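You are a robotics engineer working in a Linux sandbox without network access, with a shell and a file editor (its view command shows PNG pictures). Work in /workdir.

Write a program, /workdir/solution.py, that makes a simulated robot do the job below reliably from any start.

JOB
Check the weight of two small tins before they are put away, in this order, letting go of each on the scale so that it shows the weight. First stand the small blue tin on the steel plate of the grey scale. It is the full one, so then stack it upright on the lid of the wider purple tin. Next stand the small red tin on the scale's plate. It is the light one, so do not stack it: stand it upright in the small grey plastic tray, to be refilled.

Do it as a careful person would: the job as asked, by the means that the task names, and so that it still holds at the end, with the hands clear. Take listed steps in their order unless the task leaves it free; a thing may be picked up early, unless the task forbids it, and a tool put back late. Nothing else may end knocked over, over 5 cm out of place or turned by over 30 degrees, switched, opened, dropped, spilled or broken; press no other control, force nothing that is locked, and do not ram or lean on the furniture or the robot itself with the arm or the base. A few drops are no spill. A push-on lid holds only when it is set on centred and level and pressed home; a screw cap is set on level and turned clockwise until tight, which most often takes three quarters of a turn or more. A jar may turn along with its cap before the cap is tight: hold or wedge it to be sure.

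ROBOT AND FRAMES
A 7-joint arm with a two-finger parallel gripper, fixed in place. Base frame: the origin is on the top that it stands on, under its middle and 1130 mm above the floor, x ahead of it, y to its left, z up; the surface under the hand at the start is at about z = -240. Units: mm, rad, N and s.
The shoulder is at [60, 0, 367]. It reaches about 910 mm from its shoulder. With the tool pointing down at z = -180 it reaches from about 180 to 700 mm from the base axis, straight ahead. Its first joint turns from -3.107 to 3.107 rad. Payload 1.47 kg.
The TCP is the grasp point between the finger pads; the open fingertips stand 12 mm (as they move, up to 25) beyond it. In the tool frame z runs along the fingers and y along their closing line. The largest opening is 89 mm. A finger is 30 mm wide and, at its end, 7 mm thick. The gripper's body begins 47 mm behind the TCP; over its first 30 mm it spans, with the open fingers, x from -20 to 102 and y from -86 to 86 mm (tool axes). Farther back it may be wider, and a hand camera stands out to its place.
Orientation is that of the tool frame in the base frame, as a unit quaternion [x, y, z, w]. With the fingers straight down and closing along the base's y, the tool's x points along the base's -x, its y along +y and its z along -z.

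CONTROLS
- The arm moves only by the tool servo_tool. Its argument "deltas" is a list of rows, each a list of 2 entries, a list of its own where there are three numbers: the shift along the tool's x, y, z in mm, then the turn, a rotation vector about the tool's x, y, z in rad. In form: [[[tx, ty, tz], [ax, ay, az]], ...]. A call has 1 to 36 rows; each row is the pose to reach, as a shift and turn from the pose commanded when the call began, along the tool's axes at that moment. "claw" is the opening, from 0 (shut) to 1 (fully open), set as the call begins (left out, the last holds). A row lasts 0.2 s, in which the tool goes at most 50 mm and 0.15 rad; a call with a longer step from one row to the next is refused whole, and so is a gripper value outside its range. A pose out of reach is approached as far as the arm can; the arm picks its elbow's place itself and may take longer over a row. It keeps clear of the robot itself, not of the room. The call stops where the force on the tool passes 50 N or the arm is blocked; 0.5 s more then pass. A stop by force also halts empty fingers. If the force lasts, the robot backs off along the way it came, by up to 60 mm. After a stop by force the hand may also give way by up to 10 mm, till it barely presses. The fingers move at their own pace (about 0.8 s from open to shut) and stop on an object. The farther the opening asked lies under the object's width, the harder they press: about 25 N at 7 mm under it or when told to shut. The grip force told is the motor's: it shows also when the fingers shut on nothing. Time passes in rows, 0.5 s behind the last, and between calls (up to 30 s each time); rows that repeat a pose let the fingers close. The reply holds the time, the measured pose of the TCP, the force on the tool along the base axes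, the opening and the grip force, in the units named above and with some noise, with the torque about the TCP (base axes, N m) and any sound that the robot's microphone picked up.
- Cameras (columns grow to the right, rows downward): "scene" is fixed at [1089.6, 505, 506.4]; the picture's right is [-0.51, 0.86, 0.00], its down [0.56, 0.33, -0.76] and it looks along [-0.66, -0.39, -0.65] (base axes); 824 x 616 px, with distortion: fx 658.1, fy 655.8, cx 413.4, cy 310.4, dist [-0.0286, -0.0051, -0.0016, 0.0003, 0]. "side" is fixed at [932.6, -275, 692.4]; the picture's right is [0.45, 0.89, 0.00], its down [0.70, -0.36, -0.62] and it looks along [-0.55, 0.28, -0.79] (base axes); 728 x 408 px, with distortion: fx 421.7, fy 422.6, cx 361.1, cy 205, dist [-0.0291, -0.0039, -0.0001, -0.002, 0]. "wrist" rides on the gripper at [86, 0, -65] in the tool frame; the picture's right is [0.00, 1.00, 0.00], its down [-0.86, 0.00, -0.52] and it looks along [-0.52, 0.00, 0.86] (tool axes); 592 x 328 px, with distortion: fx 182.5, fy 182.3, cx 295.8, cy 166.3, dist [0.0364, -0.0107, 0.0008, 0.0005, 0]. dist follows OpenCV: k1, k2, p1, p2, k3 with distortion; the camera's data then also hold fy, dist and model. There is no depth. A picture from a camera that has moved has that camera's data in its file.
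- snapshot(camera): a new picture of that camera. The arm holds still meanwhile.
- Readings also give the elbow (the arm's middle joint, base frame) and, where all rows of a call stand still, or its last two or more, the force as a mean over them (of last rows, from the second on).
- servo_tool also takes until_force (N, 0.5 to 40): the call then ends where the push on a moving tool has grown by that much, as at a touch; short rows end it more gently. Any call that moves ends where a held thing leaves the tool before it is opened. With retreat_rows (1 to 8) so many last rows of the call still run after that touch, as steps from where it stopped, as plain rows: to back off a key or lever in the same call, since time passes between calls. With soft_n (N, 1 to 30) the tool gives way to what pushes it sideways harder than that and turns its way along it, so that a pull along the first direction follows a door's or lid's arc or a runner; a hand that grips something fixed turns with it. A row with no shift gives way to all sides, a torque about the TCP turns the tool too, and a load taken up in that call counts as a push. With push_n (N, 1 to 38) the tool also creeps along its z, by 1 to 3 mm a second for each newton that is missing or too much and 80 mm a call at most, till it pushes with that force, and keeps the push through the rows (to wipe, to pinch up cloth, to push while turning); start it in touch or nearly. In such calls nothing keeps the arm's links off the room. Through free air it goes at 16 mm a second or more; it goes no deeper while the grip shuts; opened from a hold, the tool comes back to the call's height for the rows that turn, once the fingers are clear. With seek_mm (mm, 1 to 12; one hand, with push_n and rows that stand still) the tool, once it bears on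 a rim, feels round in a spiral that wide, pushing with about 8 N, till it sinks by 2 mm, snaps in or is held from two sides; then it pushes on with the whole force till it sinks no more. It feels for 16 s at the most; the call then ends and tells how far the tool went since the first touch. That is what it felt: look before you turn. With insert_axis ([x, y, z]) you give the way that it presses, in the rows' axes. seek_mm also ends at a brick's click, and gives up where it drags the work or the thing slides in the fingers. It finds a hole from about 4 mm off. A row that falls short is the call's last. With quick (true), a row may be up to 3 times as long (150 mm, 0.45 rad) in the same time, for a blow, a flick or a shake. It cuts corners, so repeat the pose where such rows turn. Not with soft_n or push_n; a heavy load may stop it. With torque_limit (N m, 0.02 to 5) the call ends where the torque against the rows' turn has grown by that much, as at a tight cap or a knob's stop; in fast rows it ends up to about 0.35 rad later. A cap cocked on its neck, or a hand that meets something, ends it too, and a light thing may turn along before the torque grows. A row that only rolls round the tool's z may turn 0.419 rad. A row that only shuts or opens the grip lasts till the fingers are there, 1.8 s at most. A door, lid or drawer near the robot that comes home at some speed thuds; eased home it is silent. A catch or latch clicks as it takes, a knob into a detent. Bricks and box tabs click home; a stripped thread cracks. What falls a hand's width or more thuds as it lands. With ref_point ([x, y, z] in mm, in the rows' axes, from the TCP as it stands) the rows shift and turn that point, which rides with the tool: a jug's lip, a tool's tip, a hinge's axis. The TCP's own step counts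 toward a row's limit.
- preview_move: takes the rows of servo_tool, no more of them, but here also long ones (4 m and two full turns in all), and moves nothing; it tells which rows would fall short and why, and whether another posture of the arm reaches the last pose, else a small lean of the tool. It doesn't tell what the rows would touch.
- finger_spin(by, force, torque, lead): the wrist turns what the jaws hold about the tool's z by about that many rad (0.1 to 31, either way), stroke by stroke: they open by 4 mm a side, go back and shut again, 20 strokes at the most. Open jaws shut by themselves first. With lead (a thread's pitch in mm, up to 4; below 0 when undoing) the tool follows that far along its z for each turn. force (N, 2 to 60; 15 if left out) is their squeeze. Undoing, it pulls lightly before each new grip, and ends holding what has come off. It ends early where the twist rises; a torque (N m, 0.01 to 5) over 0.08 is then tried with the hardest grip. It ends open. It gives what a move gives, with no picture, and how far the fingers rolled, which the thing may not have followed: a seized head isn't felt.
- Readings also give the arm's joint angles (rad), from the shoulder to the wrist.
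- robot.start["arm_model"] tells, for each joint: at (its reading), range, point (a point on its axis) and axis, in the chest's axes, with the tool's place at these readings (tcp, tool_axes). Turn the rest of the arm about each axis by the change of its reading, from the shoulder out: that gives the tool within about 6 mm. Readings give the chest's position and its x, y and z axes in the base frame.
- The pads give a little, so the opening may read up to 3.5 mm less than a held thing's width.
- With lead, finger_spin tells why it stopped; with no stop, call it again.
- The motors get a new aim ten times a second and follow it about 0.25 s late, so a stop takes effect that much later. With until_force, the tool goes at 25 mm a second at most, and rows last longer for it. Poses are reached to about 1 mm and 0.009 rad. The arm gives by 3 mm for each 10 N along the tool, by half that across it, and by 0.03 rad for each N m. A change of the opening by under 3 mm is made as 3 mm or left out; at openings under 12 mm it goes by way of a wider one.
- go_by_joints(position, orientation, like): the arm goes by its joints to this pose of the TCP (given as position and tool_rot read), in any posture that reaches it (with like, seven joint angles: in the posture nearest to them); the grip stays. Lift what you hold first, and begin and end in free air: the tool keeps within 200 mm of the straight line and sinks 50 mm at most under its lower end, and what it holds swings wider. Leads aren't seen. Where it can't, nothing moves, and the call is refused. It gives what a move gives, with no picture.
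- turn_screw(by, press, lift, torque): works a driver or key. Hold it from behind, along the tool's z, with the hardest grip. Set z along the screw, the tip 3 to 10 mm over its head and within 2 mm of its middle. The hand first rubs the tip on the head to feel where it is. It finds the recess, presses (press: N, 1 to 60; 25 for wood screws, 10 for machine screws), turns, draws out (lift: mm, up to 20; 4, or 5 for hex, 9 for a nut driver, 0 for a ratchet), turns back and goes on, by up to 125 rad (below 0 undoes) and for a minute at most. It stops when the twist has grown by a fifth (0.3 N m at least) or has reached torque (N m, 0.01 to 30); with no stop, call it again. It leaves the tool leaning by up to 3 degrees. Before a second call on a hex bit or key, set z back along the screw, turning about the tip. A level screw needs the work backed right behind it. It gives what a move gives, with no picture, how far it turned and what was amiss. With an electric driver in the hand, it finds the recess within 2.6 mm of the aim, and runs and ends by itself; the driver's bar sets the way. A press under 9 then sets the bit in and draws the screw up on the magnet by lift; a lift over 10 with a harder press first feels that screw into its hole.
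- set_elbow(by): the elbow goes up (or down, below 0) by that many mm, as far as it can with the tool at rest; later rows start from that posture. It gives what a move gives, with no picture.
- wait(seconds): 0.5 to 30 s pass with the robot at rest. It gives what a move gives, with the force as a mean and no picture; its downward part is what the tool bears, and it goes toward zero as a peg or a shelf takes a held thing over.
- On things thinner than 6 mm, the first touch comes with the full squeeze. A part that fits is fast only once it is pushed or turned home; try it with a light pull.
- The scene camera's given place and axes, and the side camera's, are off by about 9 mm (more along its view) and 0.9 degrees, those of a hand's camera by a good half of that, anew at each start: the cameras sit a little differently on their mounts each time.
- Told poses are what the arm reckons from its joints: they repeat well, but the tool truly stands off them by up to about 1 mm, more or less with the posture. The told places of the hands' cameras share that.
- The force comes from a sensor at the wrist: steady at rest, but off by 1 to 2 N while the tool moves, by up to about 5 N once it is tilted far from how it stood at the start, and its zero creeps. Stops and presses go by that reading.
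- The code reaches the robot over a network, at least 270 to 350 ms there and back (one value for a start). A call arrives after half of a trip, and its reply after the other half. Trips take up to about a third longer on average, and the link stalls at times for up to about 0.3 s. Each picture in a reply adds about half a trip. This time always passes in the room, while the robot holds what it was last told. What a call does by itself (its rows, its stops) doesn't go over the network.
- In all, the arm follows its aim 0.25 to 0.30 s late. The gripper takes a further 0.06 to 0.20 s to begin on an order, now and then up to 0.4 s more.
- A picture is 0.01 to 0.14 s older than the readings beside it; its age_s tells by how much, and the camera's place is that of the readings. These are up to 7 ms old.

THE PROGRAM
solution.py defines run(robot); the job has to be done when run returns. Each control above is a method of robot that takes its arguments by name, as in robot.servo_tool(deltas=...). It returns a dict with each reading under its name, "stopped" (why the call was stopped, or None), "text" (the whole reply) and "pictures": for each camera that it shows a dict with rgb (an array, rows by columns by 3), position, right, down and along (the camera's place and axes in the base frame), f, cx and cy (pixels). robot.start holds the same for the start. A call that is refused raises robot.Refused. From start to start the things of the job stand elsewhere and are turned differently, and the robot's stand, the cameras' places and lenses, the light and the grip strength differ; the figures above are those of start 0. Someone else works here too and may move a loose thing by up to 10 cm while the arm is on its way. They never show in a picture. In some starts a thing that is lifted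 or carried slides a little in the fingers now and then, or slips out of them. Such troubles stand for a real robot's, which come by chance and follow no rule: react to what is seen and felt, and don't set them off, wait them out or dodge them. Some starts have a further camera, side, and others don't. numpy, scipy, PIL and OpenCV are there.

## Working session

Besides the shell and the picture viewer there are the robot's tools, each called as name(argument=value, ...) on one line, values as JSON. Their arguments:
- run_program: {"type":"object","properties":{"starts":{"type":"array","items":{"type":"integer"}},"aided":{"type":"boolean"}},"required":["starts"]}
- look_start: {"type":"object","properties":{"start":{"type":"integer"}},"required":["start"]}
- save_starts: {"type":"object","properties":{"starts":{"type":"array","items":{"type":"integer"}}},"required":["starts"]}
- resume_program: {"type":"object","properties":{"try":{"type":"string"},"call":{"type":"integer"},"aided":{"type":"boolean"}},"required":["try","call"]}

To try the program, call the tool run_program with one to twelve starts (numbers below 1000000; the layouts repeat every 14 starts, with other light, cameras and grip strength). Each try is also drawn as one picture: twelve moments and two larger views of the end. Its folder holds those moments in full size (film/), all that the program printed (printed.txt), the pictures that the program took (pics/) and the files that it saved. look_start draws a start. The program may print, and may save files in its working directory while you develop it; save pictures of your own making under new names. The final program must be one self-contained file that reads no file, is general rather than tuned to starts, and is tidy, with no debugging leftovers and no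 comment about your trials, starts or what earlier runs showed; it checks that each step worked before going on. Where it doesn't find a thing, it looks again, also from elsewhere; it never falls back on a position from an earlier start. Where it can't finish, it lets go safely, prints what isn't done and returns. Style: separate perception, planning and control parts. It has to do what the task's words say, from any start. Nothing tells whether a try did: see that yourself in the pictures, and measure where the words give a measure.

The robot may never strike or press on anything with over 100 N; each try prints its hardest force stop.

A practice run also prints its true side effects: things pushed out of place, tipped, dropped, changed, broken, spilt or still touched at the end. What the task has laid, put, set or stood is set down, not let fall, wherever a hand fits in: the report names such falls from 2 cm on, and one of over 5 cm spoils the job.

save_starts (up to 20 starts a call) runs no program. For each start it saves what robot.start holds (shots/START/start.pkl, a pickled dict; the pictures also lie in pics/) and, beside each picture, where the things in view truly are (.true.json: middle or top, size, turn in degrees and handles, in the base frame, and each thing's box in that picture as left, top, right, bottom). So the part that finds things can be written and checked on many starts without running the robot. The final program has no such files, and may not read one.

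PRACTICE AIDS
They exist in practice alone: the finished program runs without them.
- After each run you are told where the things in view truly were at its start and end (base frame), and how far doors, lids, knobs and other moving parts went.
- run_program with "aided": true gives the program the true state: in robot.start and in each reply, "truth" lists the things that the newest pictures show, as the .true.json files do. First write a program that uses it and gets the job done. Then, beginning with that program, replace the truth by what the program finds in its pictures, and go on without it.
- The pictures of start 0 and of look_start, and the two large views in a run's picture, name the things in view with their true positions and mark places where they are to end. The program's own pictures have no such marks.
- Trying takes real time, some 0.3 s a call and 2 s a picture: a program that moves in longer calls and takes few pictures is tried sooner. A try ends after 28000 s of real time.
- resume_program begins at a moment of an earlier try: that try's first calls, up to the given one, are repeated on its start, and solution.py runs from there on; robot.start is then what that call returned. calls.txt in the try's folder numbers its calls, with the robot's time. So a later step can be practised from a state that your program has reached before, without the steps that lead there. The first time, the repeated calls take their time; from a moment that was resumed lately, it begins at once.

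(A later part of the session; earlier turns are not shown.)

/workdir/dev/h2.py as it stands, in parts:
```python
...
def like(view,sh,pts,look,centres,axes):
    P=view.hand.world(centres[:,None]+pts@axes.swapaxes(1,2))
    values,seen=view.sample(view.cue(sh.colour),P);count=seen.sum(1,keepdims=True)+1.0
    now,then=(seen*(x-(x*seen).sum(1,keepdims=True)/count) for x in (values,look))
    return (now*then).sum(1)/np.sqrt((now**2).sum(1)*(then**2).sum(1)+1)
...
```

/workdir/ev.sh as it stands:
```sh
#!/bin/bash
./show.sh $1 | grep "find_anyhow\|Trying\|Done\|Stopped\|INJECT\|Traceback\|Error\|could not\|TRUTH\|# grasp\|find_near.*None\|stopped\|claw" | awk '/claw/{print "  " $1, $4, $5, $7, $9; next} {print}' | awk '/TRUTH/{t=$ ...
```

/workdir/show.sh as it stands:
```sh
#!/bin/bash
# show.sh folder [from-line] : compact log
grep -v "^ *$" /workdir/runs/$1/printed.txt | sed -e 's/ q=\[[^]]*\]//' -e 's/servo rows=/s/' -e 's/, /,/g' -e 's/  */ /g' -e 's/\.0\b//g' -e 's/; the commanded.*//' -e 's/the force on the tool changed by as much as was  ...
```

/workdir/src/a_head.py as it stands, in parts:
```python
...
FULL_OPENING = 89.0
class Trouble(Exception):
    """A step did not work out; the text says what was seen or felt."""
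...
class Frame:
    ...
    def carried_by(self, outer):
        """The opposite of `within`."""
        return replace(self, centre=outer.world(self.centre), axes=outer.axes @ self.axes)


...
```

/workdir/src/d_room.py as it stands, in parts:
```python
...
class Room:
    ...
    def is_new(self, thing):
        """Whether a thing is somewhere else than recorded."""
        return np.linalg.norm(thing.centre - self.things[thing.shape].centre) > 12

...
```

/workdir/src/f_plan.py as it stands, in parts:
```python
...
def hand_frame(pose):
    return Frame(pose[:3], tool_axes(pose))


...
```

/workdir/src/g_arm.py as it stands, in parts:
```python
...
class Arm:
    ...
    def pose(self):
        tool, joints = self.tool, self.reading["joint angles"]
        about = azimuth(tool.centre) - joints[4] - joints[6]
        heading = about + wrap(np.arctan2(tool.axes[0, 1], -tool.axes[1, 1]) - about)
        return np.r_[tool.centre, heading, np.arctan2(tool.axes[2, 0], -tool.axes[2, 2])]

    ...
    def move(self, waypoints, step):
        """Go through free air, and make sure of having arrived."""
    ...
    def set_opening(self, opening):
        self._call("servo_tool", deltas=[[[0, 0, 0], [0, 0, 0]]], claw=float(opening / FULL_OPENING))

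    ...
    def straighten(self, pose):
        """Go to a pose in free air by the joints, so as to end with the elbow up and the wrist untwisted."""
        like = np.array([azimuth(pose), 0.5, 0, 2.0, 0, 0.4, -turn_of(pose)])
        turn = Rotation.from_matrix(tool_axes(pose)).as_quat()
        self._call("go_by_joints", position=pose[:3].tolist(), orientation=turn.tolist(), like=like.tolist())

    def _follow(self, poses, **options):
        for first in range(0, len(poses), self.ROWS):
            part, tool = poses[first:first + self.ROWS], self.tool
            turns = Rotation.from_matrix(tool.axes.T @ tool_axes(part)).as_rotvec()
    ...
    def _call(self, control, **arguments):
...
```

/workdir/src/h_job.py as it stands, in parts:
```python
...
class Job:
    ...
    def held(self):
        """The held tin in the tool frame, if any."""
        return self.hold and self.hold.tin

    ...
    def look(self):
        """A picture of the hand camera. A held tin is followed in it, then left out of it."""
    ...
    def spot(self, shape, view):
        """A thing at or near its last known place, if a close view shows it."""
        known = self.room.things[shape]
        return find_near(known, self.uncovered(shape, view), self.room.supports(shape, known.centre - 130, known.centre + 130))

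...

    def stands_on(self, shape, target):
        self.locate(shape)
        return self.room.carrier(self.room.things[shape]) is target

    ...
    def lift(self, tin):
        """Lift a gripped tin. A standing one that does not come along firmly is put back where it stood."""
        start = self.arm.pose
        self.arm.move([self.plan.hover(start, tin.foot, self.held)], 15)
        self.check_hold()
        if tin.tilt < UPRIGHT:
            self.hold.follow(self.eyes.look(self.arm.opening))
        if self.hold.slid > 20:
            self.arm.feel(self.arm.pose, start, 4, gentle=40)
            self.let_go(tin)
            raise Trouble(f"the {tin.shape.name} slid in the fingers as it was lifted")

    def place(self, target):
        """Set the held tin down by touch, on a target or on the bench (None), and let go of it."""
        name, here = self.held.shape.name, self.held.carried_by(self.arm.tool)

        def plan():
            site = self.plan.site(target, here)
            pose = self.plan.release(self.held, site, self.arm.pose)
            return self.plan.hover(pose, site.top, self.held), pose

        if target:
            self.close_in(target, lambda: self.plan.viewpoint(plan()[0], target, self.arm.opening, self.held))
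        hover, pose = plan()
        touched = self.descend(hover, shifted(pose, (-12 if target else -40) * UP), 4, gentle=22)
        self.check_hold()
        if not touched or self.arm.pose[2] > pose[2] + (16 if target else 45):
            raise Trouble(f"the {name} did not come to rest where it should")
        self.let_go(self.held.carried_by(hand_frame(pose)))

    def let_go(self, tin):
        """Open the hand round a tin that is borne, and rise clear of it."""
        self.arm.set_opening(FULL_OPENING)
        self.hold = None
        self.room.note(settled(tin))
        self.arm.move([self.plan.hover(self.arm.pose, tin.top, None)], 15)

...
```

run_program(starts=[3], aided=true)

```text
start 3: the program ran to its end; ended at 380 s after 151 calls; force stops 0; side effects: none; picture: runs/013_start3/film.png
truly, at the start (base frame, mm): tin of metal polish middle [462.0, 449.0, -210.0], turned 7.0 degrees; scale pan top [672.0, 262.0, -194.0], turned 135.0 degrees; tin of car wax middle [403.0, 120.0, -215.0], turned -135.0 degrees; tin of valve compound middle [602.0, 468.0, -215.0], turned 63.0 degrees; screw tray top [571.0, -218.0, -236.0], turned -20.0 degrees; middle pipe clamp tail stop middle [124.0, 251.0, -198.0], slid to 0.0 (shut 0.0, open 540.0)
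truly, at the end (base frame, mm): tin of metal polish middle [403.0, 120.0, -160.0], turned -26.0 degrees; scale pan top [672.0, 262.0, -194.0], turned 135.0 degrees; tin of car wax middle [403.0, 120.0, -215.0], turned -135.0 degrees; tin of valve compound middle [572.0, -217.0, -211.0], turned -95.0 degrees; screw tray top [571.0, -218.0, -236.0], turned -20.0 degrees; sanding blank middle [587.0, 64.0, -225.0], turned -65.0 degrees; hex nut middle [156.0, -127.0, 4.0], turned -135.0 degrees; hex nut middle [191.0, -163.0, 5.0], turned -135.0 degrees; hex nut middle [226.0, -198.0, 5.0], turned -135.0 degrees; scale plate middle [672.0, 262.0, -197.0], slid to 0.4 (shut 0.0, open 8.0); middle pipe clamp tail stop middle [124.0, 251.0, -198.0], slid to 0.0 (shut 0.0, open 540.0); bench scale middle [686.0, 276.0, -216.0], turned 135.0 degrees
truly, parts that move: middle pipe clamp tail stop slides from 0 (shut) to 540 (open) mm: 0 at the start, 0 to 0 on the way, 0 at the end; tare button slides from 0 (shut) to 6 (open) mm: -0 at the start, -0 to -0 on the way, -0 at the end; scale plate slides from 0 (shut) to 8 (open) mm: 0.4 at the start, 0.4 to 0.7 on the way, 0.4 at the end; tailstock crank turns from 0 (shut) to 1440 (open) degrees: 0 at the start, 0 to 0 on the way, 0 at the end; lathe mandrel turns from 0 (shut) to 360 (open) degrees: 0 at the start, 0 to 0 on the way, 0 at the end; lathe speed dial turns from 0 (shut) to 180 (open) degrees: 0 at the start, 0 to 0 on the way, 0 at the end; lathe switch turns from 0 (shut) to 50 (open) degrees: -0 at the start, -0 to -0 on the way, -0 at the end
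```

View /workdir/pics/v1.png

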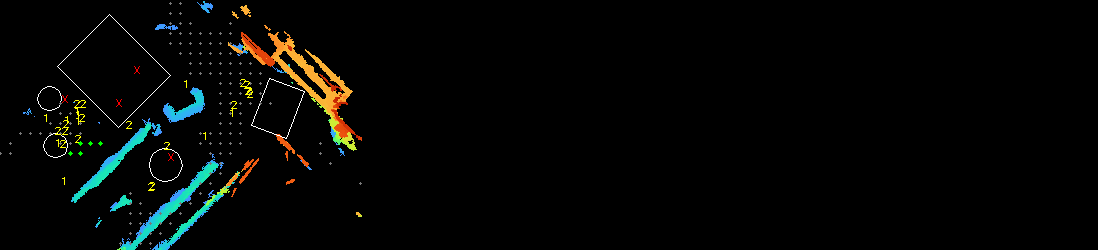

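```bash
cd /workdir; ./ev.sh 013_start3 | cut -c1-120 | grep -v "find_near None"; ./show.sh 013_start3 | awk '/on the purple tin/{f=1} f{print} /red tin was stood on the scale/{exit}' | grep -v "find_near\|# path" | cut -c1-130
```

```text
 TRUTH tray ((571,-218,-236),None) -20
 grasp [ 461.5 448.9 -205.4] turn 0 lean 8 scale
 grasp [ 462.1 448.7 -205.4] turn 0 lean 8 scale
 TRUTH blue ((637,260,-121),1) -22
 39 s17 {'until_force': 4} t=131.1 p=[639.7,260.4,-159.1] F=[0,-0.2,-0.5] op=73.3/27.3 stopped in row 15: TOUCH
 TRUTH blue ((639,260,-164),0) -21
Done: the blue tin was stood on the scale.
 grasp [ 638.5 260.1 -159.4] turn 0 lean 8 purple tin
 grasp [ 638.7 260.3 -159.4] turn 0 lean 8 purple tin
 TRUTH blue ((403,120,-116),0) -26
 54 s17 {'until_force': 4} t=164 p=[403.4,119.7,-154] F=[0.2,-0.2,-1.8] op=73.7/27.9 stopped in row 14: TOUCH
Done: the blue tin was stood on the purple tin.
 grasp [ 580.3 448.5 -194.4] turn 0 lean 33 scale
 grasp [ 585.5 452.7 -194.4] turn 0 lean 33 scale
 TRUTH red ((544,441,-214),0) 63
 grasp [ 543.4 441.5 -214.1] turn 0 lean 22 scale
 grasp [ 543.9 440.6 -214.1] turn 0 lean 22 scale
 74 s23 {'until_force': 4} t=205.1 p=[543.3,441.1,-180.3] F=[0.6,-0.2,-1.3] op=72.2/28.2 stopped in row 11: TOUCH
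Trying again: the red tin slid in the fingers as it was lifted.
 find_anyhow red tin c=[ 545.7 441.8 -216.4] s=0.73
 grasp [ 545.7 441.8 -200.4] turn 160 lean -16 scale
 grasp [ 546. 443. -200.4] turn 160 lean -16 scale
 TRUTH red ((545,451,-215),0) 76
 99 s23 {'until_force': 4} t=261.8 p=[545.8,443,-134.5] F=[0.5,-0.3,0.1] op=53.4/0 stopped in row 1: the held thing left
Trying again: the red tin slid in the fingers as it was lifted.
 find_anyhow red tin c=[ 545.8 450.4 -216.4] s=0.73
 grasp [ 545.8 450.4 -200.4] turn 20 lean 22 scale
 grasp [ 545.6 450.4 -200.4] turn 20 lean 22 scale
 TRUTH red ((648,236,-123),0) 36
 127 s17 {'until_force': 4} t=327 p=[647.7,236,-154] F=[1,-0.7,-0.3] op=74.1/27.9 stopped in row 15: TOUCH
Done: the red tin was stood on the scale.
 grasp [ 648.7 235.7 -154.4] turn -20 lean 8 tray
 grasp [ 648.3 235.6 -154.4] turn -20 lean 8 tray
 TRUTH red ((574,-219,-139),0) -95
 141 s23 {'until_force': 4} t=358.6 p=[570.8,-217.1,-194.7] F=[0,0,-1.5] op=72.9/27.6 stopped in row 20: TOUCH
 TRUTH red ((571,-217,-211),0) -95
Done: the red tin was stood on the tray.
Done: the blue tin was stood on the purple tin.
 # grasp 0.2s [ 580.3 448.5 -194.4] turn 0 lean 33 scale
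 59 s12 t=175.2 p=[579.7,450.5,-145.3] F=[0.5,-0.3,0.2] op=88.9/0 
 60 snap wrist
 # grasp 0.2s [ 585.5 452.7 -194.4] turn 0 lean 33 scale
 61 s13 {'until_force': 6} t=181.2 p=[585.3,452.1,-194.8] F=[0.6,0,0.4] op=88.9/0.1 
 62 s1 {'claw': 0.6067415730337079} t=182.7 p=[585,451.8,-195.5] F=[1.3,-0.7,0.1] op=72.5/28.4 
 63 snap wrist
 64 s9 t=186 p=[525.5,426.2,-194.2] F=[0.6,-0.4,-0.3] op=72.5/27.5 
 TRUTH red ((544,441,-214),0) 63
 65 s1 {'claw': 1} t=187.6 p=[525.2,425.7,-194.6] F=[0.7,-0.1,-0.1] op=88.9/0 
 66 s4 t=189.5 p=[524.7,425.2,-145] F=[0.6,-0.6,-0.1] op=88.9/0 
 # grasp 0.4s [ 543.4 441.5 -214.1] turn 0 lean 22 scale
 67 s4 t=191.7 p=[544.4,441.9,-144.8] F=[0.7,-0.5,0.4] op=88.9/0.1 
 68 snap wrist
 # grasp 0.3s [ 543.9 440.6 -214.1] turn 0 lean 22 scale
 69 s16 {'until_force': 6} t=197.4 p=[543.6,440.9,-214.2] F=[0.4,-0.1,0.3] op=88.9/0 
 70 s1 {'claw': 0.6067415730337079} t=198.9 p=[543.2,440.6,-214] F=[0.5,-0.5,0.2] op=73.3/27.7 
 71 snap wrist
 72 s5 t=201.5 p=[542.8,440.5,-151.4] F=[0.7,-0.3,-1.8] op=72.2/28 
 73 snap wrist
 # follow 0.0s red tin c=[-12.1 -0.2 33.2] ax=[ 0.38 -0. -0.93] hd=39 s=0.82
 74 s23 {'until_force': 4} t=205.1 p=[543.3,441.1,-180.3] F=[0.6,-0.2,-1.3] op=72.2/28.2 stopped in row 11: TOUCH
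 75 s1 {'claw': 1} t=206.7 p=[544,441.4,-180.2] F=[0.8,-0.3,0.1] op=88.9/0.1 
 76 s3 t=208.4 p=[543.7,441,-145.4] F=[0.6,-0.3,0] op=88.9/0.1 
Trying again: the red tin slid in the fingers as it was lifted.
 77 s1 {'claw': 1} t=209.5 p=[543.9,440.8,-145.6] F=[0.6,-0.4,0.3] op=88.9/0.1 
 78 s4 t=211.2 p=[543.5,440.6,-75.1] F=[0.4,-0.2,0.1] op=88.9/0 
 79 wait rows=0 t=214.1 p=[543.9,441.1,-74.9] F=[0.6,-0.1,0.2] op=88.9/0 
 80 s5 t=216 p=[470.3,373.5,-30.3] F=[0.5,0,0.4] op=88.9/0.1 
 81 snap wrist
 82 s5 t=218.7 p=[568.8,378,-29.5] F=[0.4,-0.1,0.2] op=88.9/0 
 83 snap wrist
 84 s4 t=221 p=[566.2,461.6,-30.2] F=[0.3,-0.1,0.3] op=88.9/0.1 
 85 snap wrist
 86 s5 t=223.5 p=[474.3,479.7,-29.4] F=[1,-0.3,0.3] op=88.9/0.2 
 87 snap wrist
 88 snap scene
 89 snap side
 # find_anyhow 14.9s red tin c=[ 545.7 441.8 -216.4] ax=[0. 0. 1.] hd=0 s=0.73
 # grasp 0.4s [ 545.7 441.8 -200.4] turn 160 lean -16 scale
 90 s9 t=243.2 p=[412.7,409.2,170.3] F=[0.3,0.2,-0.2] op=88.9/0.1 
 91 go_by rows=0 t=247.5 p=[412.6,409.1,170.2] F=[0.5,-0.1,0] op=88.9/0 
 92 s13 t=251.1 p=[546,441.9,-147.2] F=[0.5,-0.5,0.3] op=88.9/0 
 93 snap wrist
 # grasp 0.3s [ 546. 443. -200.4] turn 160 lean -16 scale
 94 s13 {'until_force': 6} t=256.4 p=[546.1,442.4,-199.4] F=[0.5,-0.3,0] op=88.9/0.1 
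 95 s1 {'claw': 0.6067415730337079} t=257.9 p=[546.3,442.5,-199.1] F=[0.6,0.5,0] op=73.3/27.7 
 96 snap wrist
 97 s5 t=260.5 p=[545.6,442.9,-134.4] F=[-0.3,-0.3,-0.3] op=73.3/0.5 
 TRUTH red ((545,451,-215),0) 76
 98 snap wrist
 # follow 0.0s red tin c=[11. -0.1 40.9] ax=[-0.27 0. -0.96] hd=-152 s=0.16
 99 s23 {'until_force': 4} t=261.8 p=[545.8,443,-134.5] F=[0.5,-0.3,0.1] op=53.4/0 stopped in row 1: the held thing left the tool
 100 s1 {'claw': 1} t=263.5 p=[545.8,443,-134.5] F=[0.8,0,0.1] op=88.9/0 
 101 s1 t=264.6 p=[545.7,442.9,-146.8] F=[0.6,-0.1,0] op=88.9/0 
Trying again: the red tin slid in the fingers as it was lifted.
 102 s1 {'claw': 1} t=265.8 p=[545.5,442.9,-146.7] F=[0.4,-0.1,0.1] op=88.9/0 
 103 s4 t=267.6 p=[545.1,443.3,-76.5] F=[0.8,-0.4,0.5] op=88.9/0.1 
 104 wait rows=0 t=270.5 p=[545.2,443.3,-76.6] F=[0.7,-0.3,0.2] op=88.9/0.1 
 105 s10 t=273.4 p=[459.7,363.3,169.8] F=[0.3,0.2,0.1] op=88.9/0.1 
 106 go_by rows=0 t=277.6 p=[458.8,364.4,170.2] F=[0.5,-0.1,0.2] op=88.9/0.1 
 107 s9 t=280.3 p=[472.9,376.7,-29.4] F=[0.5,-0.2,0.6] op=88.9/0 
 108 snap wrist
 109 s5 t=282.8 p=[571.1,379.7,-31.2] F=[0.6,-0.3,0.2] op=88.9/0.1 
 110 snap wrist
 111 s4 t=285.2 p=[568.4,463.8,-28.9] F=[0.7,-0.3,0] op=88.9/0 
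 112 snap wrist
 113 s5 t=287.9 p=[475.4,482.6,-30.1] F=[-0.3,0.7,0.6] op=88.9/0 
 114 snap wrist
 115 snap scene
 116 snap side
 # find_anyhow 14.4s red tin c=[ 545.8 450.4 -216.4] ax=[0. 0. 1.] hd=0 s=0.73
 # grasp 0.4s [ 545.8 450.4 -200.4] turn 20 lean 22 scale
 117 s7 t=307.1 p=[545.9,450,-147.2] F=[0.3,-0.2,-0.1] op=88.9/0 
 118 snap wrist
 # grasp 0.4s [ 545.6 450.4 -200.4] turn 20 lean 22 scale
 119 s13 {'until_force': 6} t=312.4 p=[545.7,449.8,-199.7] F=[0.4,-0.3,0.5] op=88.9/0.1 
 120 s1 {'claw': 0.6067415730337079} t=313.9 p=[545.9,449.7,-199.5] F=[0.4,0.4,0.5] op=74.1/28.1 
 121 snap wrist
 122 s5 t=316.5 p=[545.9,449.9,-135] F=[0.9,0.1,-1.3] op=74.1/28.2 
 123 snap wrist
 # follow 0.0s red tin c=[-5.7 0. 16.2] ax=[ 0.38 0. -0.93] hd=63 s=1.00
 # release 0.1s [ 637.3 259.8 -153.1] turn 0 lean 22
 124 s12 t=320.5 p=[638.2,260.3,-107.9] F=[0.9,-0.5,-1.2] op=74.1/27.9 
 TRUTH red ((639,260,-123),0) 38
 125 snap wrist
 # follow 0.0s red tin c=[-5.7 0. 16.2] ax=[ 0.38 0. -0.93] hd=63 s=0.99
 # release 0.0s [ 647.6 235.9 -153.1] turn 0 lean 22
 126 s4 t=323.1 p=[647.5,236.1,-107.5] F=[0.8,-0.4,-1.3] op=74.1/28.6 
 TRUTH red ((648,236,-123),0) 36
 127 s17 {'until_force': 4} t=327 p=[647.7,236,-154] F=[1,-0.7,-0.3] op=74.1/27.9 stopped in row 15: TOUCH
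 128 s1 {'claw': 1} t=328.5 p=[647.7,236.1,-154] F=[0.7,-0.6,-0.1] op=88.9/0 
 129 s4 t=330.3 p=[647.4,235.9,-100.8] F=[0.6,-0.6,0.3] op=88.9/0.1 
 130 wait rows=0 t=333.2 p=[648,236.1,-100.6] F=[0.7,-0.6,0.3] op=88.9/0 
 131 snap wrist
Done: the red tin was stood on the scale.
```

```bash
cd /workdir && python3 - <<'E'
def sub(f,a,b):
    s=open(f).read(); assert s.count(a)==1,(f,a,s.count(a)); open(f,'w').write(s.replace(a,b))
j,g='src/h_job.py','src/g_arm.py'
sub(j,'''            self.let_go(tin)
            raise Trouble(f"the {tin.shape.name} slid''','''            self.arm.set_opening(FULL_OPENING)
            raise Trouble(f"the {tin.shape.name} slid''')
sub(j,'''    def place(self, target):
        """Set the held tin down by touch, on a target or on the bench (None), and let go of it."""
''','''    def place(self, target):
        """Set the held tin on a target or on the bench (None), and let go of it.

        Should the target not show in its place under the tin, it is first looked for again from above.
        """
        tin = self.lower_onto(target)
        if target and not self.shows_in_place(target):
            tin = self.lower_onto(target)
        self.let_go(tin)

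    def lower_onto(self, target):
        """Lower the held tin until it is borne, and return it as it then stands."""
''')
sub(j,'''        self.let_go(self.held.carried_by(hand_frame(pose)))
''','''        return self.held.carried_by(hand_frame(pose))
''')
sub(j,'''    def stands_on(self''','''    def shows_in_place(self, shape):
        seen = self.spot(shape, self.look())
        return seen is not None and not self.room.is_new(seen)

    def stands_on(self''')
sub(g,'''        self._call("go_by_joints", position=pose[:3].tolist(), orientation=turn.tolist(), like=like.tolist())
''','''        try:
            self._call("go_by_joints", position=pose[:3].tolist(), orientation=turn.tolist(), like=like.tolist())
        except Trouble:
            self.move([pose], 45)
''')
E
./build.sh dev; sed -n '/^class Job/,$p' src/h_job.py | sed -n '95,190p'
```

```text
1683 solution.py
                views += self.views_from(poses_at_ends(found, height))
                found = fit_freely(ends_checked(fit_freely(found, views), views), views)
            if found:
                return found
        raise Trouble(f"the {shape.name} is nowhere to be seen")

    def close_in(self, shape, stance):
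        """Go to the pose that `stance` plans for a thing, until the thing is seen in place from there."""
        for _ in range(4):
            self.travel(stance())
            if self.locate(shape):
                return
        raise Trouble(f"the {shape.name} is never where it was last seen")

    def shows_in_place(self, shape):
        seen = self.spot(shape, self.look())
        return seen is not None and not self.room.is_new(seen)

    def stands_on(self, shape, target):
        self.locate(shape)
        return self.room.carrier(self.room.things[shape]) is target

    # Moving

    def travel(self, goal):
        """Go to a pose by a clear path. Wide turns swing the elbow out, so the empty hand makes them by the joints."""
        now = self.arm.pose
        if self.hold is None and (self.arm.is_twisted or abs(turn_of(goal) - turn_of(now)) > 1.0):
            bearing = np.clip(azimuth(now), -0.2, 1.0)
            self.follow_path(polar_pose(bearing, 540, SURVEY_HEIGHT, turn_of(now), 0))
            self.arm.straighten(polar_pose(bearing, 540, SURVEY_HEIGHT, turn_of(goal), 0))
        self.follow_path(goal)

    def follow_path(self, goal):
        self.arm.move(self.plan.path(self.arm.pose, goal, self.arm.opening, self.held), 25 if self.hold else 45)

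    def descend(self, hover, goal, force, gentle=0.0):
        """Feel the way down from a hover; return whether something was met."""
        if not self.arm.is_at(hover, 14, 0.06):
            self.travel(hover)
        return self.arm.feel(hover, goal, force, gentle)

    # Handling

    def pick(self, shape, target):
        """Take a tin up. Return where that grip can take it: to the target, or only to the bench (None).

        A tin that only the fingertips reach is first slid nearer and gripped anew.
        """
        tin, stop = self.grip(shape, target)
        if tin.tilt < UPRIGHT and flat_distance(tin.centre, self.arm.tool.centre) > 12:
            self.arm.move([self.plan.drawn_in(self.arm.pose, self.held)], 8)
            self.let_go(self.held.carried_by(self.arm.tool))
            tin, stop = self.grip(shape, target)
        self.lift(tin)
        return stop

    def grip(self, shape, target):
        """Close the fingers on a tin; return the tin, and where the grip can take it."""
        def plan():
            tin = self.room.things[shape]
            pose, stop = self.plan.grasp(tin, target, self.arm.pose)
            return self.plan.hover(pose, tin.top, None), pose, stop

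        self.close_in(shape, lambda: plan()[0])
        tin, (hover, pose, stop) = self.room.things[shape], plan()
        if self.descend(hover, pose, 6) or not self.arm.is_at(pose, 5, 0.04):
            raise Trouble(f"the hand did not get down round the {shape.name}")
        width = 2 * shape.depth_along(np.round(tin.axes[:, 2] @ tool_axes(pose)[:, 1]))
        self.arm.set_opening(width - SQUEEZE)
        if abs(self.arm.opening - width) > 7:
            raise Trouble(f"the fingers did not close on the {shape.name}")
        self.hold = Hold(tin, self.eyes.look(self.arm.opening), self.arm.opening)
        return tin, stop

    def lift(self, tin):
        """Lift a gripped tin. A standing one that does not come along firmly is put back where it stood."""
        start = self.arm.pose
        self.arm.move([self.plan.hover(start, tin.foot, self.held)], 15)
        self.check_hold()
        if tin.tilt < UPRIGHT:
            self.hold.follow(self.eyes.look(self.arm.opening))
        if self.hold.slid > 20:
            self.arm.feel(self.arm.pose, start, 4, gentle=40)
            self.arm.set_opening(FULL_OPENING)
            raise Trouble(f"the {tin.shape.name} slid in the fingers as it was lifted")

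    def place(self, target):
        """Set the held tin on a target or on the bench (None), and let go of it.

        Should the target not show in its place under the tin, it is first looked for again from above.
        """
        tin = self.lower_onto(target)
        if target and not self.shows_in_place(target):
            tin = self.lower_onto(target)
        self.let_go(tin)
```

```bash
cd /workdir; ls; wc -l src/*.py solution.py; cat build.sh
```

```text
build.sh
dev
ev.sh
exp
kin.py
mont.py
pics
runs
shots
show.sh
solution.py
src
src_009
src_010
src_011
src_old
start0
summ.py
   114 src/a_head.py
   254 src/b_view.py
   299 src/c_things.py
   108 src/d_room.py
   130 src/e_eyes.py
   310 src/f_plan.py
    92 src/g_arm.py
   304 src/h_job.py
  1683 solution.py
  3294 total
#!/bin/bash
cd /workdir
if [ "$1" = dev ]; then cat src/[a-z]_*.py dev/logger.py > solution.py; elif [ "$1" = drop ]; then cat src/[a-z]_*.py dev/logger.py dev/inject.py > solution.py; else cat src/[a-z]_*.py > solution.py; fi
python3 -c "import ast;ast.parse(open('/workdir/solution.py').read())" && wc -l solution.py
```

```bash
cd /workdir; for f in src/[a-z]_*.py; do echo "#### $f"; done; cat src/a_*.py src/b_*.py | head -500
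```

```text
#### src/a_head.py
#### src/b_view.py
#### src/c_things.py
#### src/d_room.py
#### src/e_eyes.py
#### src/f_plan.py
#### src/g_arm.py
#### src/h_job.py
"""Weigh two tins, stack the blue one on the purple tin and stand the red one in the tray.

Perception  trues the cameras on the grain of the bench, finds the things by their known
            shapes and colours, and maps the obstacles by stereo from the hand camera.
Planning    chooses grips and paths that the arm reaches and that keep clear of that map.
Control     moves, grips and sets down by touch, and checks each step by looking.

Lengths are in mm and angles in rad, in the base frame unless a name says otherwise.
"""
import copy
import itertools
from dataclasses import dataclass, replace
from functools import partial

import cv2
import numpy as np
from scipy import ndimage
from scipy.optimize import least_squares
from scipy.spatial.transform import Rotation

UP = np.array([0.0, 0.0, 1.0])
NOMINAL_BENCH = -240.0
FULL_OPENING = 89.0


class Trouble(Exception):
    """A step did not work out; the text says what was seen or felt."""


# ======================================================================================
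# Geometry
# ======================================================================================

def unit(vector):
    return vector / np.maximum(np.linalg.norm(vector, axis=-1, keepdims=True), 1e-9)


def ramp(value, low, high):
    return np.clip((value - low) / (high - low), 0, 1)


def wrap(angle):
    return (angle + np.pi) % (2 * np.pi) - np.pi


def level(angle):
    """Horizontal unit vectors with these headings."""
    return np.stack([np.cos(angle), np.sin(angle), np.zeros(np.shape(angle))], -1)


def turned(vectors):
    """Rotation matrices of rotation vectors."""
    return Rotation.from_rotvec(vectors).as_matrix()


def spun(angles):
    """Rotation matrices about the vertical."""
    return turned(np.multiply.outer(angles, UP))


def flat_distance(a, b=(0, 0)):
    return np.linalg.norm(np.asarray(a)[..., :2] - np.asarray(b)[..., :2], axis=-1)


@dataclass
class Frame:
    """An origin, and three axes as columns."""
    centre: np.ndarray
    axes: np.ndarray

    def local(self, points):
        return (points - self.centre) @ self.axes

    def world(self, points):
        return self.centre + points @ self.axes.T

    def within(self, outer):
        """The same, told in another frame."""
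        return replace(self, centre=outer.local(self.centre), axes=outer.axes.T @ self.axes)

    def carried_by(self, outer):
        """The opposite of `within`."""
        return replace(self, centre=outer.world(self.centre), axes=outer.axes @ self.axes)


def tool_frame(reading):
    return Frame(np.array(reading["position"], float), Rotation.from_quat(reading["tool_rot"]).as_matrix())


def box_corners(low, high):
    return np.array(list(itertools.product(*zip(low, high))), float)


def plane_grid(low, high, step, z):
    x, y = np.meshgrid(np.arange(low[0], high[0], step), np.arange(low[1], high[1], step))
    return np.stack([x, y, np.full_like(x, z)], -1).astype(np.float32)


def ring(count):
    return level(np.arange(count) * 2 * np.pi / count)


def rectangle(length, width, per_side, corner):
    """Points on the straight parts of a level rectangle's outline, and their outward directions."""
    half = np.array([length, width, 0]) / 2
    points, outward = [], []
    for out in ring(4):
        along = np.cross(UP, out)
        run = np.linspace(-1, 1, per_side)[:, None] * (np.abs(along) @ half - corner)
        points.append(out * half + run * along)
        outward.append(np.tile(out, (per_side, 1)))
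    return np.concatenate(points), np.concatenate(outward)


# ======================================================================================
# Perception: pictures
# ======================================================================================

PAINT_HUES = {"red": -0.08, "purple": 0.75, "blue": 2.15, "orange": -1.1}


class View:
    """One picture with its camera.

    `mount` is that camera's shared, correctable mounting error. In a picture of the hand
    camera, `hand` is the tool's frame at that moment.
    """

    def __init__(self, camera, picture, mount):
        self.camera = camera
        self.mount = mount
        self.rgb = np.asarray(picture["rgb"], np.uint8)
        self.matrix = np.array([[picture["f"], 0, picture["cx"]],
                                [0, picture.get("fy", picture["f"]), picture["cy"]], [0, 0, 1]], float)
        self.dist = np.array(picture.get("dist", np.zeros(5)), float)
        axes = Rotation.from_matrix([picture[k] for k in ("right", "down", "along")]).as_matrix().T
        self.told = Frame(np.array(picture["position"], float), axes)
        self.valid = np.ones(self.rgb.shape[:2], np.uint8)
        self.hand = None
        self._cues = {}

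    def placed(self, mount=None):
        """The camera's place, and its axes as rows."""
        mount = self.mount if mount is None else mount
        return self.told.world(mount[:3]), turned(mount[3:]) @ self.told.axes.T

    def project(self, points):
        origin, axes = (a.astype(np.float32) for a in self.placed())
        local = (np.asarray(points, np.float32) - origin) @ axes.T
        depth = np.maximum(local[..., 2], 1e-3)
        x, y = np.clip(local[..., 0] / depth, -2.2, 2.2), np.clip(local[..., 1] / depth, -2.2, 2.2)
        k1, k2, p1, p2, k3 = self.dist.tolist()
        (fx, _, cx), (_, fy, cy), _ = self.matrix.tolist()
        r2 = np.minimum(x * x + y * y, 4.0)
        gain = 1 + r2 * (k1 + r2 * (k2 + r2 * k3)) + 2 * (p1 * y + p2 * x)
        return np.stack([(x * gain + p2 * r2) * fx + cx, (y * gain + p1 * r2) * fy + cy], -1)

    def local_rays(self, pixels):
        flat = cv2.undistortPoints(np.asarray(pixels, float).reshape(-1, 1, 2), self.matrix, self.dist)
        return np.c_[flat[:, 0], np.ones(len(flat))]

    def sample(self, image, points):
        """Values of an image at a 2-D array of points, and which of those points are in view."""
        pixels = self.project(points)
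        return (cv2.remap(image, pixels, None, cv2.INTER_LINEAR),
                cv2.remap(self.valid, pixels, None, cv2.INTER_NEAREST))

    def hide(self, points, grow):
        """Leave out the part of the picture that a convex body covers."""
        hull = cv2.convexHull(self.project(points)).astype(np.int32)
        cv2.fillConvexPoly(self.valid, hull, 0)
        cv2.polylines(self.valid, [hull], True, 0, 2 * grow)

    def cue(self, name):
        """Log colours ("log"), their least ("pale"), or the fit to a paint, to "plain", "grey" or "other"."""
        if name not in self._cues:
            self._cues[name] = self._make_cue(name).astype(np.float32)
        return self._cues[name]

    def _make_cue(self, name):
        if name == "log":
            return np.log(cv2.GaussianBlur(self.rgb.astype(np.float32), (0, 0), 0.6) + 10)
        if name == "other":
            return 1 - self.cue("grey")
        if name == "plain":
            return ramp(cv2.GaussianBlur(np.hypot(*np.gradient(self.cue("pale"))), (0, 0), 1.0), 0.055, 0.02)
        log = self.cue("log")
        if name == "pale":
            return log.min(-1)
        chroma = (log[..., 0] - log[..., 1]) + 1j * (log[..., 2] - log[..., 1])
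        if name == "grey":
            return ramp(np.abs(chroma - (0.06 - 0.09j)), 0.36, 0.18)
        towards = (chroma - (0.04 - 0.06j)) * np.exp(-1j * PAINT_HUES[name])
        strength = towards.real - 1.8 * np.abs(towards.imag)
        return ramp(strength, 0.5, 0.9) if name == "orange" else ramp(strength, 0.0, 0.22)


# ======================================================================================
# Perception: truing the cameras
# ======================================================================================

def grain(view, grid):
    """The fine pattern of the picture laid on the bench, and where it is seen."""
    grey, seen = view.sample(view.cue("log")[..., 1].copy(), grid)
    detail = cv2.GaussianBlur(grey, (0, 0), 0.7) - cv2.GaussianBlur(grey, (0, 0), 4)
    detail /= np.sqrt(cv2.GaussianBlur(detail ** 2, (0, 0), 4)) + 0.01
    return detail, cv2.erode(seen, np.ones((25, 25), np.uint8))


def match_patches(first, second, search, half=11):
    """Rows (x, y, x', y') of patches that two bench patterns have in common."""
    (a, seen_a), (b, seen_b) = first, second
    both = seen_a & seen_b
    edge = half + search
    both[:edge] = both[-edge - 1:] = both[:, :edge] = both[:, -edge - 1:] = 0
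    corners = cv2.goodFeaturesToTrack(a, 110, 0.02, 14, mask=both, blockSize=15) if both.any() else None
    found = []
    for x, y in ([] if corners is None else corners[:, 0].astype(int)):
        score = cv2.matchTemplate(b[y - edge:y + edge + 1, x - edge:x + edge + 1],
                                  a[y - half:y + half + 1, x - half:x + half + 1], cv2.TM_CCOEFF_NORMED)
        _, best, _, (i, j) = cv2.minMaxLoc(score)
        if best > 0.7 and 0 < i < 2 * search and 0 < j < 2 * search:
            near = score[j - 1:j + 2, i - 1:i + 2]
            slope = np.array([near[1, 2] - near[1, 0], near[2, 1] - near[0, 1]]) / 2
            twist = (near[2, 2] + near[0, 0] - near[0, 2] - near[2, 0]) / 4
            bend = np.array([[near[1, 2] + near[1, 0] - 2 * best, twist],
                             [twist, near[2, 1] + near[0, 1] - 2 * best]])
            if np.linalg.eigvalsh(bend)[1] < -0.03:
                dx, dy = np.array([i, j]) - search - np.linalg.solve(bend, slope)
                found.append((x, y, x + dx, y + dy))
    return np.array(found).reshape(-1, 4)


def true_cameras(sweep, others, bench, low, high, step=2.0):
    """Correct the cameras' mounts so that all views agree on the bench; return its height."""
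    views = sweep + others
    mounts = {view.camera: view.mount for view in views}
    slot = {camera: slice(6 * k, 6 * k + 6) for k, camera in enumerate(mounts)}
    spread = np.r_[np.tile([6, 6, 8, 0.01, 0.01, 0.01], len(mounts)), 10]
    told = np.r_[np.zeros(6 * len(mounts)), bench]
    pairs = [(a, b) for a, b in itertools.combinations(range(len(views)), 2)
             if a < len(sweep) and (b >= len(sweep) or b - a <= 3)]

    def gaps(state, matches):
        hits = []
        for view, rays in zip(views, matches[0]):
            origin, axes = view.placed(state[slot[view.camera]])
            rays = rays @ axes
            hits.append(origin[:2] + rays[:, :2] * (state[-1] - origin[2]) / rays[:, 2:])
        hits = np.concatenate(hits)[matches[1]]
        return hits[0::2] - hits[1::2]

    for search, tolerances in ((18, (8, 5, 3, 2, 1.5)), (4, (1.5, 1, 0.7, 0.7))):
        grid = plane_grid(low, high, step, bench)
        patterns = [grain(view, grid) for view in views]
        found = [match_patches(patterns[a], patterns[b], search) for a, b in pairs]
        owner = np.concatenate([np.tile(pair, len(f)) for pair, f in zip(pairs, found)])
        if len(owner) < 200:
            raise Trouble("too little of the bench was seen to true the cameras")
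        points = np.c_[low[:2] + np.concatenate(found).reshape(-1, 2) * step, np.full(len(owner), bench)]
        rays = [view.local_rays(view.project(points[owner == k])) if k in owner else np.zeros((0, 3))
                for k, view in enumerate(views)]
        matches = rays, np.argsort(np.argsort(owner, kind="stable"))
        state = np.r_[np.concatenate(list(mounts.values())), bench]
        for tolerance in tolerances:
            weight = 0.5 / (1 + (np.linalg.norm(gaps(state, matches), axis=1, keepdims=True) / tolerance) ** 2)
            state = least_squares(lambda s: np.r_[(gaps(s, matches) * weight).ravel(), (s - told) / spread],
                                  state, x_scale=spread, max_nfev=3).x
        for camera, mount in mounts.items():
            mount[:] = state[slot[camera]]
        bench = state[-1]
    return bench


# ======================================================================================
# Perception: obstacles by stereo
# ======================================================================================

class DepthMap:
    """The points that one downward view shows, found by sweeping a level plane through its neighbours."""

    WINDOW = (7, 7)
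    PLANES = 96

    def __init__(self, view):
        grey = cv2.GaussianBlur(np.sqrt(view.rgb.mean(2, dtype=np.float32) + 4), (0, 0), 0.6)
        self.grey = cv2.undistort(grey, view.matrix, view.dist)
        valid = cv2.undistort(view.valid * 255, view.matrix, view.dist) // 255
        self.valid = cv2.erode(valid, np.ones(self.WINDOW, np.uint8), borderValue=0)
        self.origin, axes = view.placed()
        self.lens = view.matrix @ axes
        self.points = None

    def sweep(self, others, least_drop=150.0):
        nearness = np.linspace(1 / 2000, 1 / least_drop, self.PLANES)
        scores = np.empty((self.PLANES,) + self.grey.shape, np.float32)
        mean = cv2.blur(self.grey, self.WINDOW)
        spread = cv2.blur(self.grey ** 2, self.WINDOW) - mean ** 2 + 0.004
        for k, near in enumerate(nearness):
            scores[k] = self._agreement(others, near, mean, spread)
        best = scores.argmax(0)

        def plane(shift):
            return np.clip(best + shift, 0, self.PLANES - 1)[None]

        below, peak, above = (np.take_along_axis(scores, plane(shift), 0)[0] for shift in (-1, 0, 1))
        for shift in range(-4, 5):
            np.put_along_axis(scores, plane(shift), 0, 0)
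        fine = best + (above - below) / (2 * (2 * peak - above - below) + 1e-6)
        near = np.interp(fine, np.arange(self.PLANES), nearness)
        rows, columns = np.indices(self.grey.shape)
        rays = np.stack([columns, rows, np.ones_like(rows)], -1) @ np.linalg.inv(self.lens).T
        sure = ((peak > 0.62) & (peak > scores.max(0) + 0.08) & (best < self.PLANES - 1)
                & (self.valid > 0) & (rays[..., 2] < -0.3))
        self.points = np.full(rays.shape, np.nan, np.float32)
        self.points[sure] = self.origin - rays[sure] / (near * rays[..., 2])[sure, None]

    def _agreement(self, others, near, mean, spread):
        """Mean correlation with the other views, were everything 1 / near below the camera."""
        size, unlens = self.grey.shape[::-1], np.linalg.inv(self.lens)
        total, count = np.zeros_like(mean), np.zeros_like(self.valid)
        for other in others:
            warp = other.lens @ (np.eye(3) - np.outer(self.origin - other.origin, near * UP)) @ unlens
            image = cv2.warpPerspective(other.grey, warp, size, flags=cv2.INTER_LINEAR | cv2.WARP_INVERSE_MAP)
            seen = cv2.warpPerspective(other.valid, warp, size, flags=cv2.INTER_NEAREST | cv2.WARP_INVERSE_MAP)
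            its_mean = cv2.blur(image, self.WINDOW)
            its_spread = cv2.blur(image * image, self.WINDOW) - its_mean * its_mean + 0.004
            common = cv2.blur(self.grey * image, self.WINDOW) - mean * its_mean
            cv2.accumulate(common / np.sqrt(spread * its_spread), total, seen)
            count += seen
        return cv2.GaussianBlur((total + 0.2) / (count.astype(np.float32) + 0.6), (5, 5), 1.2)

    def height_behind(self, points):
        """Height of what this view shows in the direction of each point."""
        local = (points - self.origin) @ self.lens.T
        u, v = np.rint(local[:, :2] / np.maximum(local[:, 2:], 1)).astype(int).T
        inside = (u >= 0) & (v >= 0) & (u < self.grey.shape[1]) & (v < self.grey.shape[0]) & (local[:, 2] > 1)
        return np.where(inside, self.points[v * inside, u * inside, 2], np.nan)


def stereo_points(views, bench, low, high):
    """Points on the bench, and points above it on which several views agree."""
    maps = [DepthMap(view) for view in views]
    for this in maps:
        this.sweep(sorted(maps, key=lambda other: np.linalg.norm(other.origin - this.origin))[1:5])
    bare, raised = [], []
    for this in maps:
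        points = this.points[((this.points[..., :2] > low[:2]) & (this.points[..., :2] < high[:2])).all(-1)]
        bare.append(points[np.abs(points[:, 2] - bench) < 4])
        points = points[points[:, 2] > bench + 12]
        gaps = np.array([points[:, 2] - other.height_behind(points) for other in maps if other is not this])
        agree, seen_through = (np.abs(gaps) < 8).sum(0), (gaps > 20).sum(0)
        raised.append(points[(agree >= 2) & (agree > seen_through)])
    return np.concatenate(bare), without_specks(np.concatenate(raised))


def without_specks(points):
    if not len(points):
        return points
    cells = ((points - points.min(0)) // 6).astype(int)
    counts = np.zeros(cells.max(0) + 1, np.int32)
    np.add.at(counts, tuple(cells.T), 1)
    clumps = ndimage.label(counts >= 2, np.ones((3, 3, 3)))[0]
    sizes = np.bincount(clumps.ravel())
    sizes[0] = 0
    return points[sizes[clumps[tuple(cells.T)]] >= 10]
```

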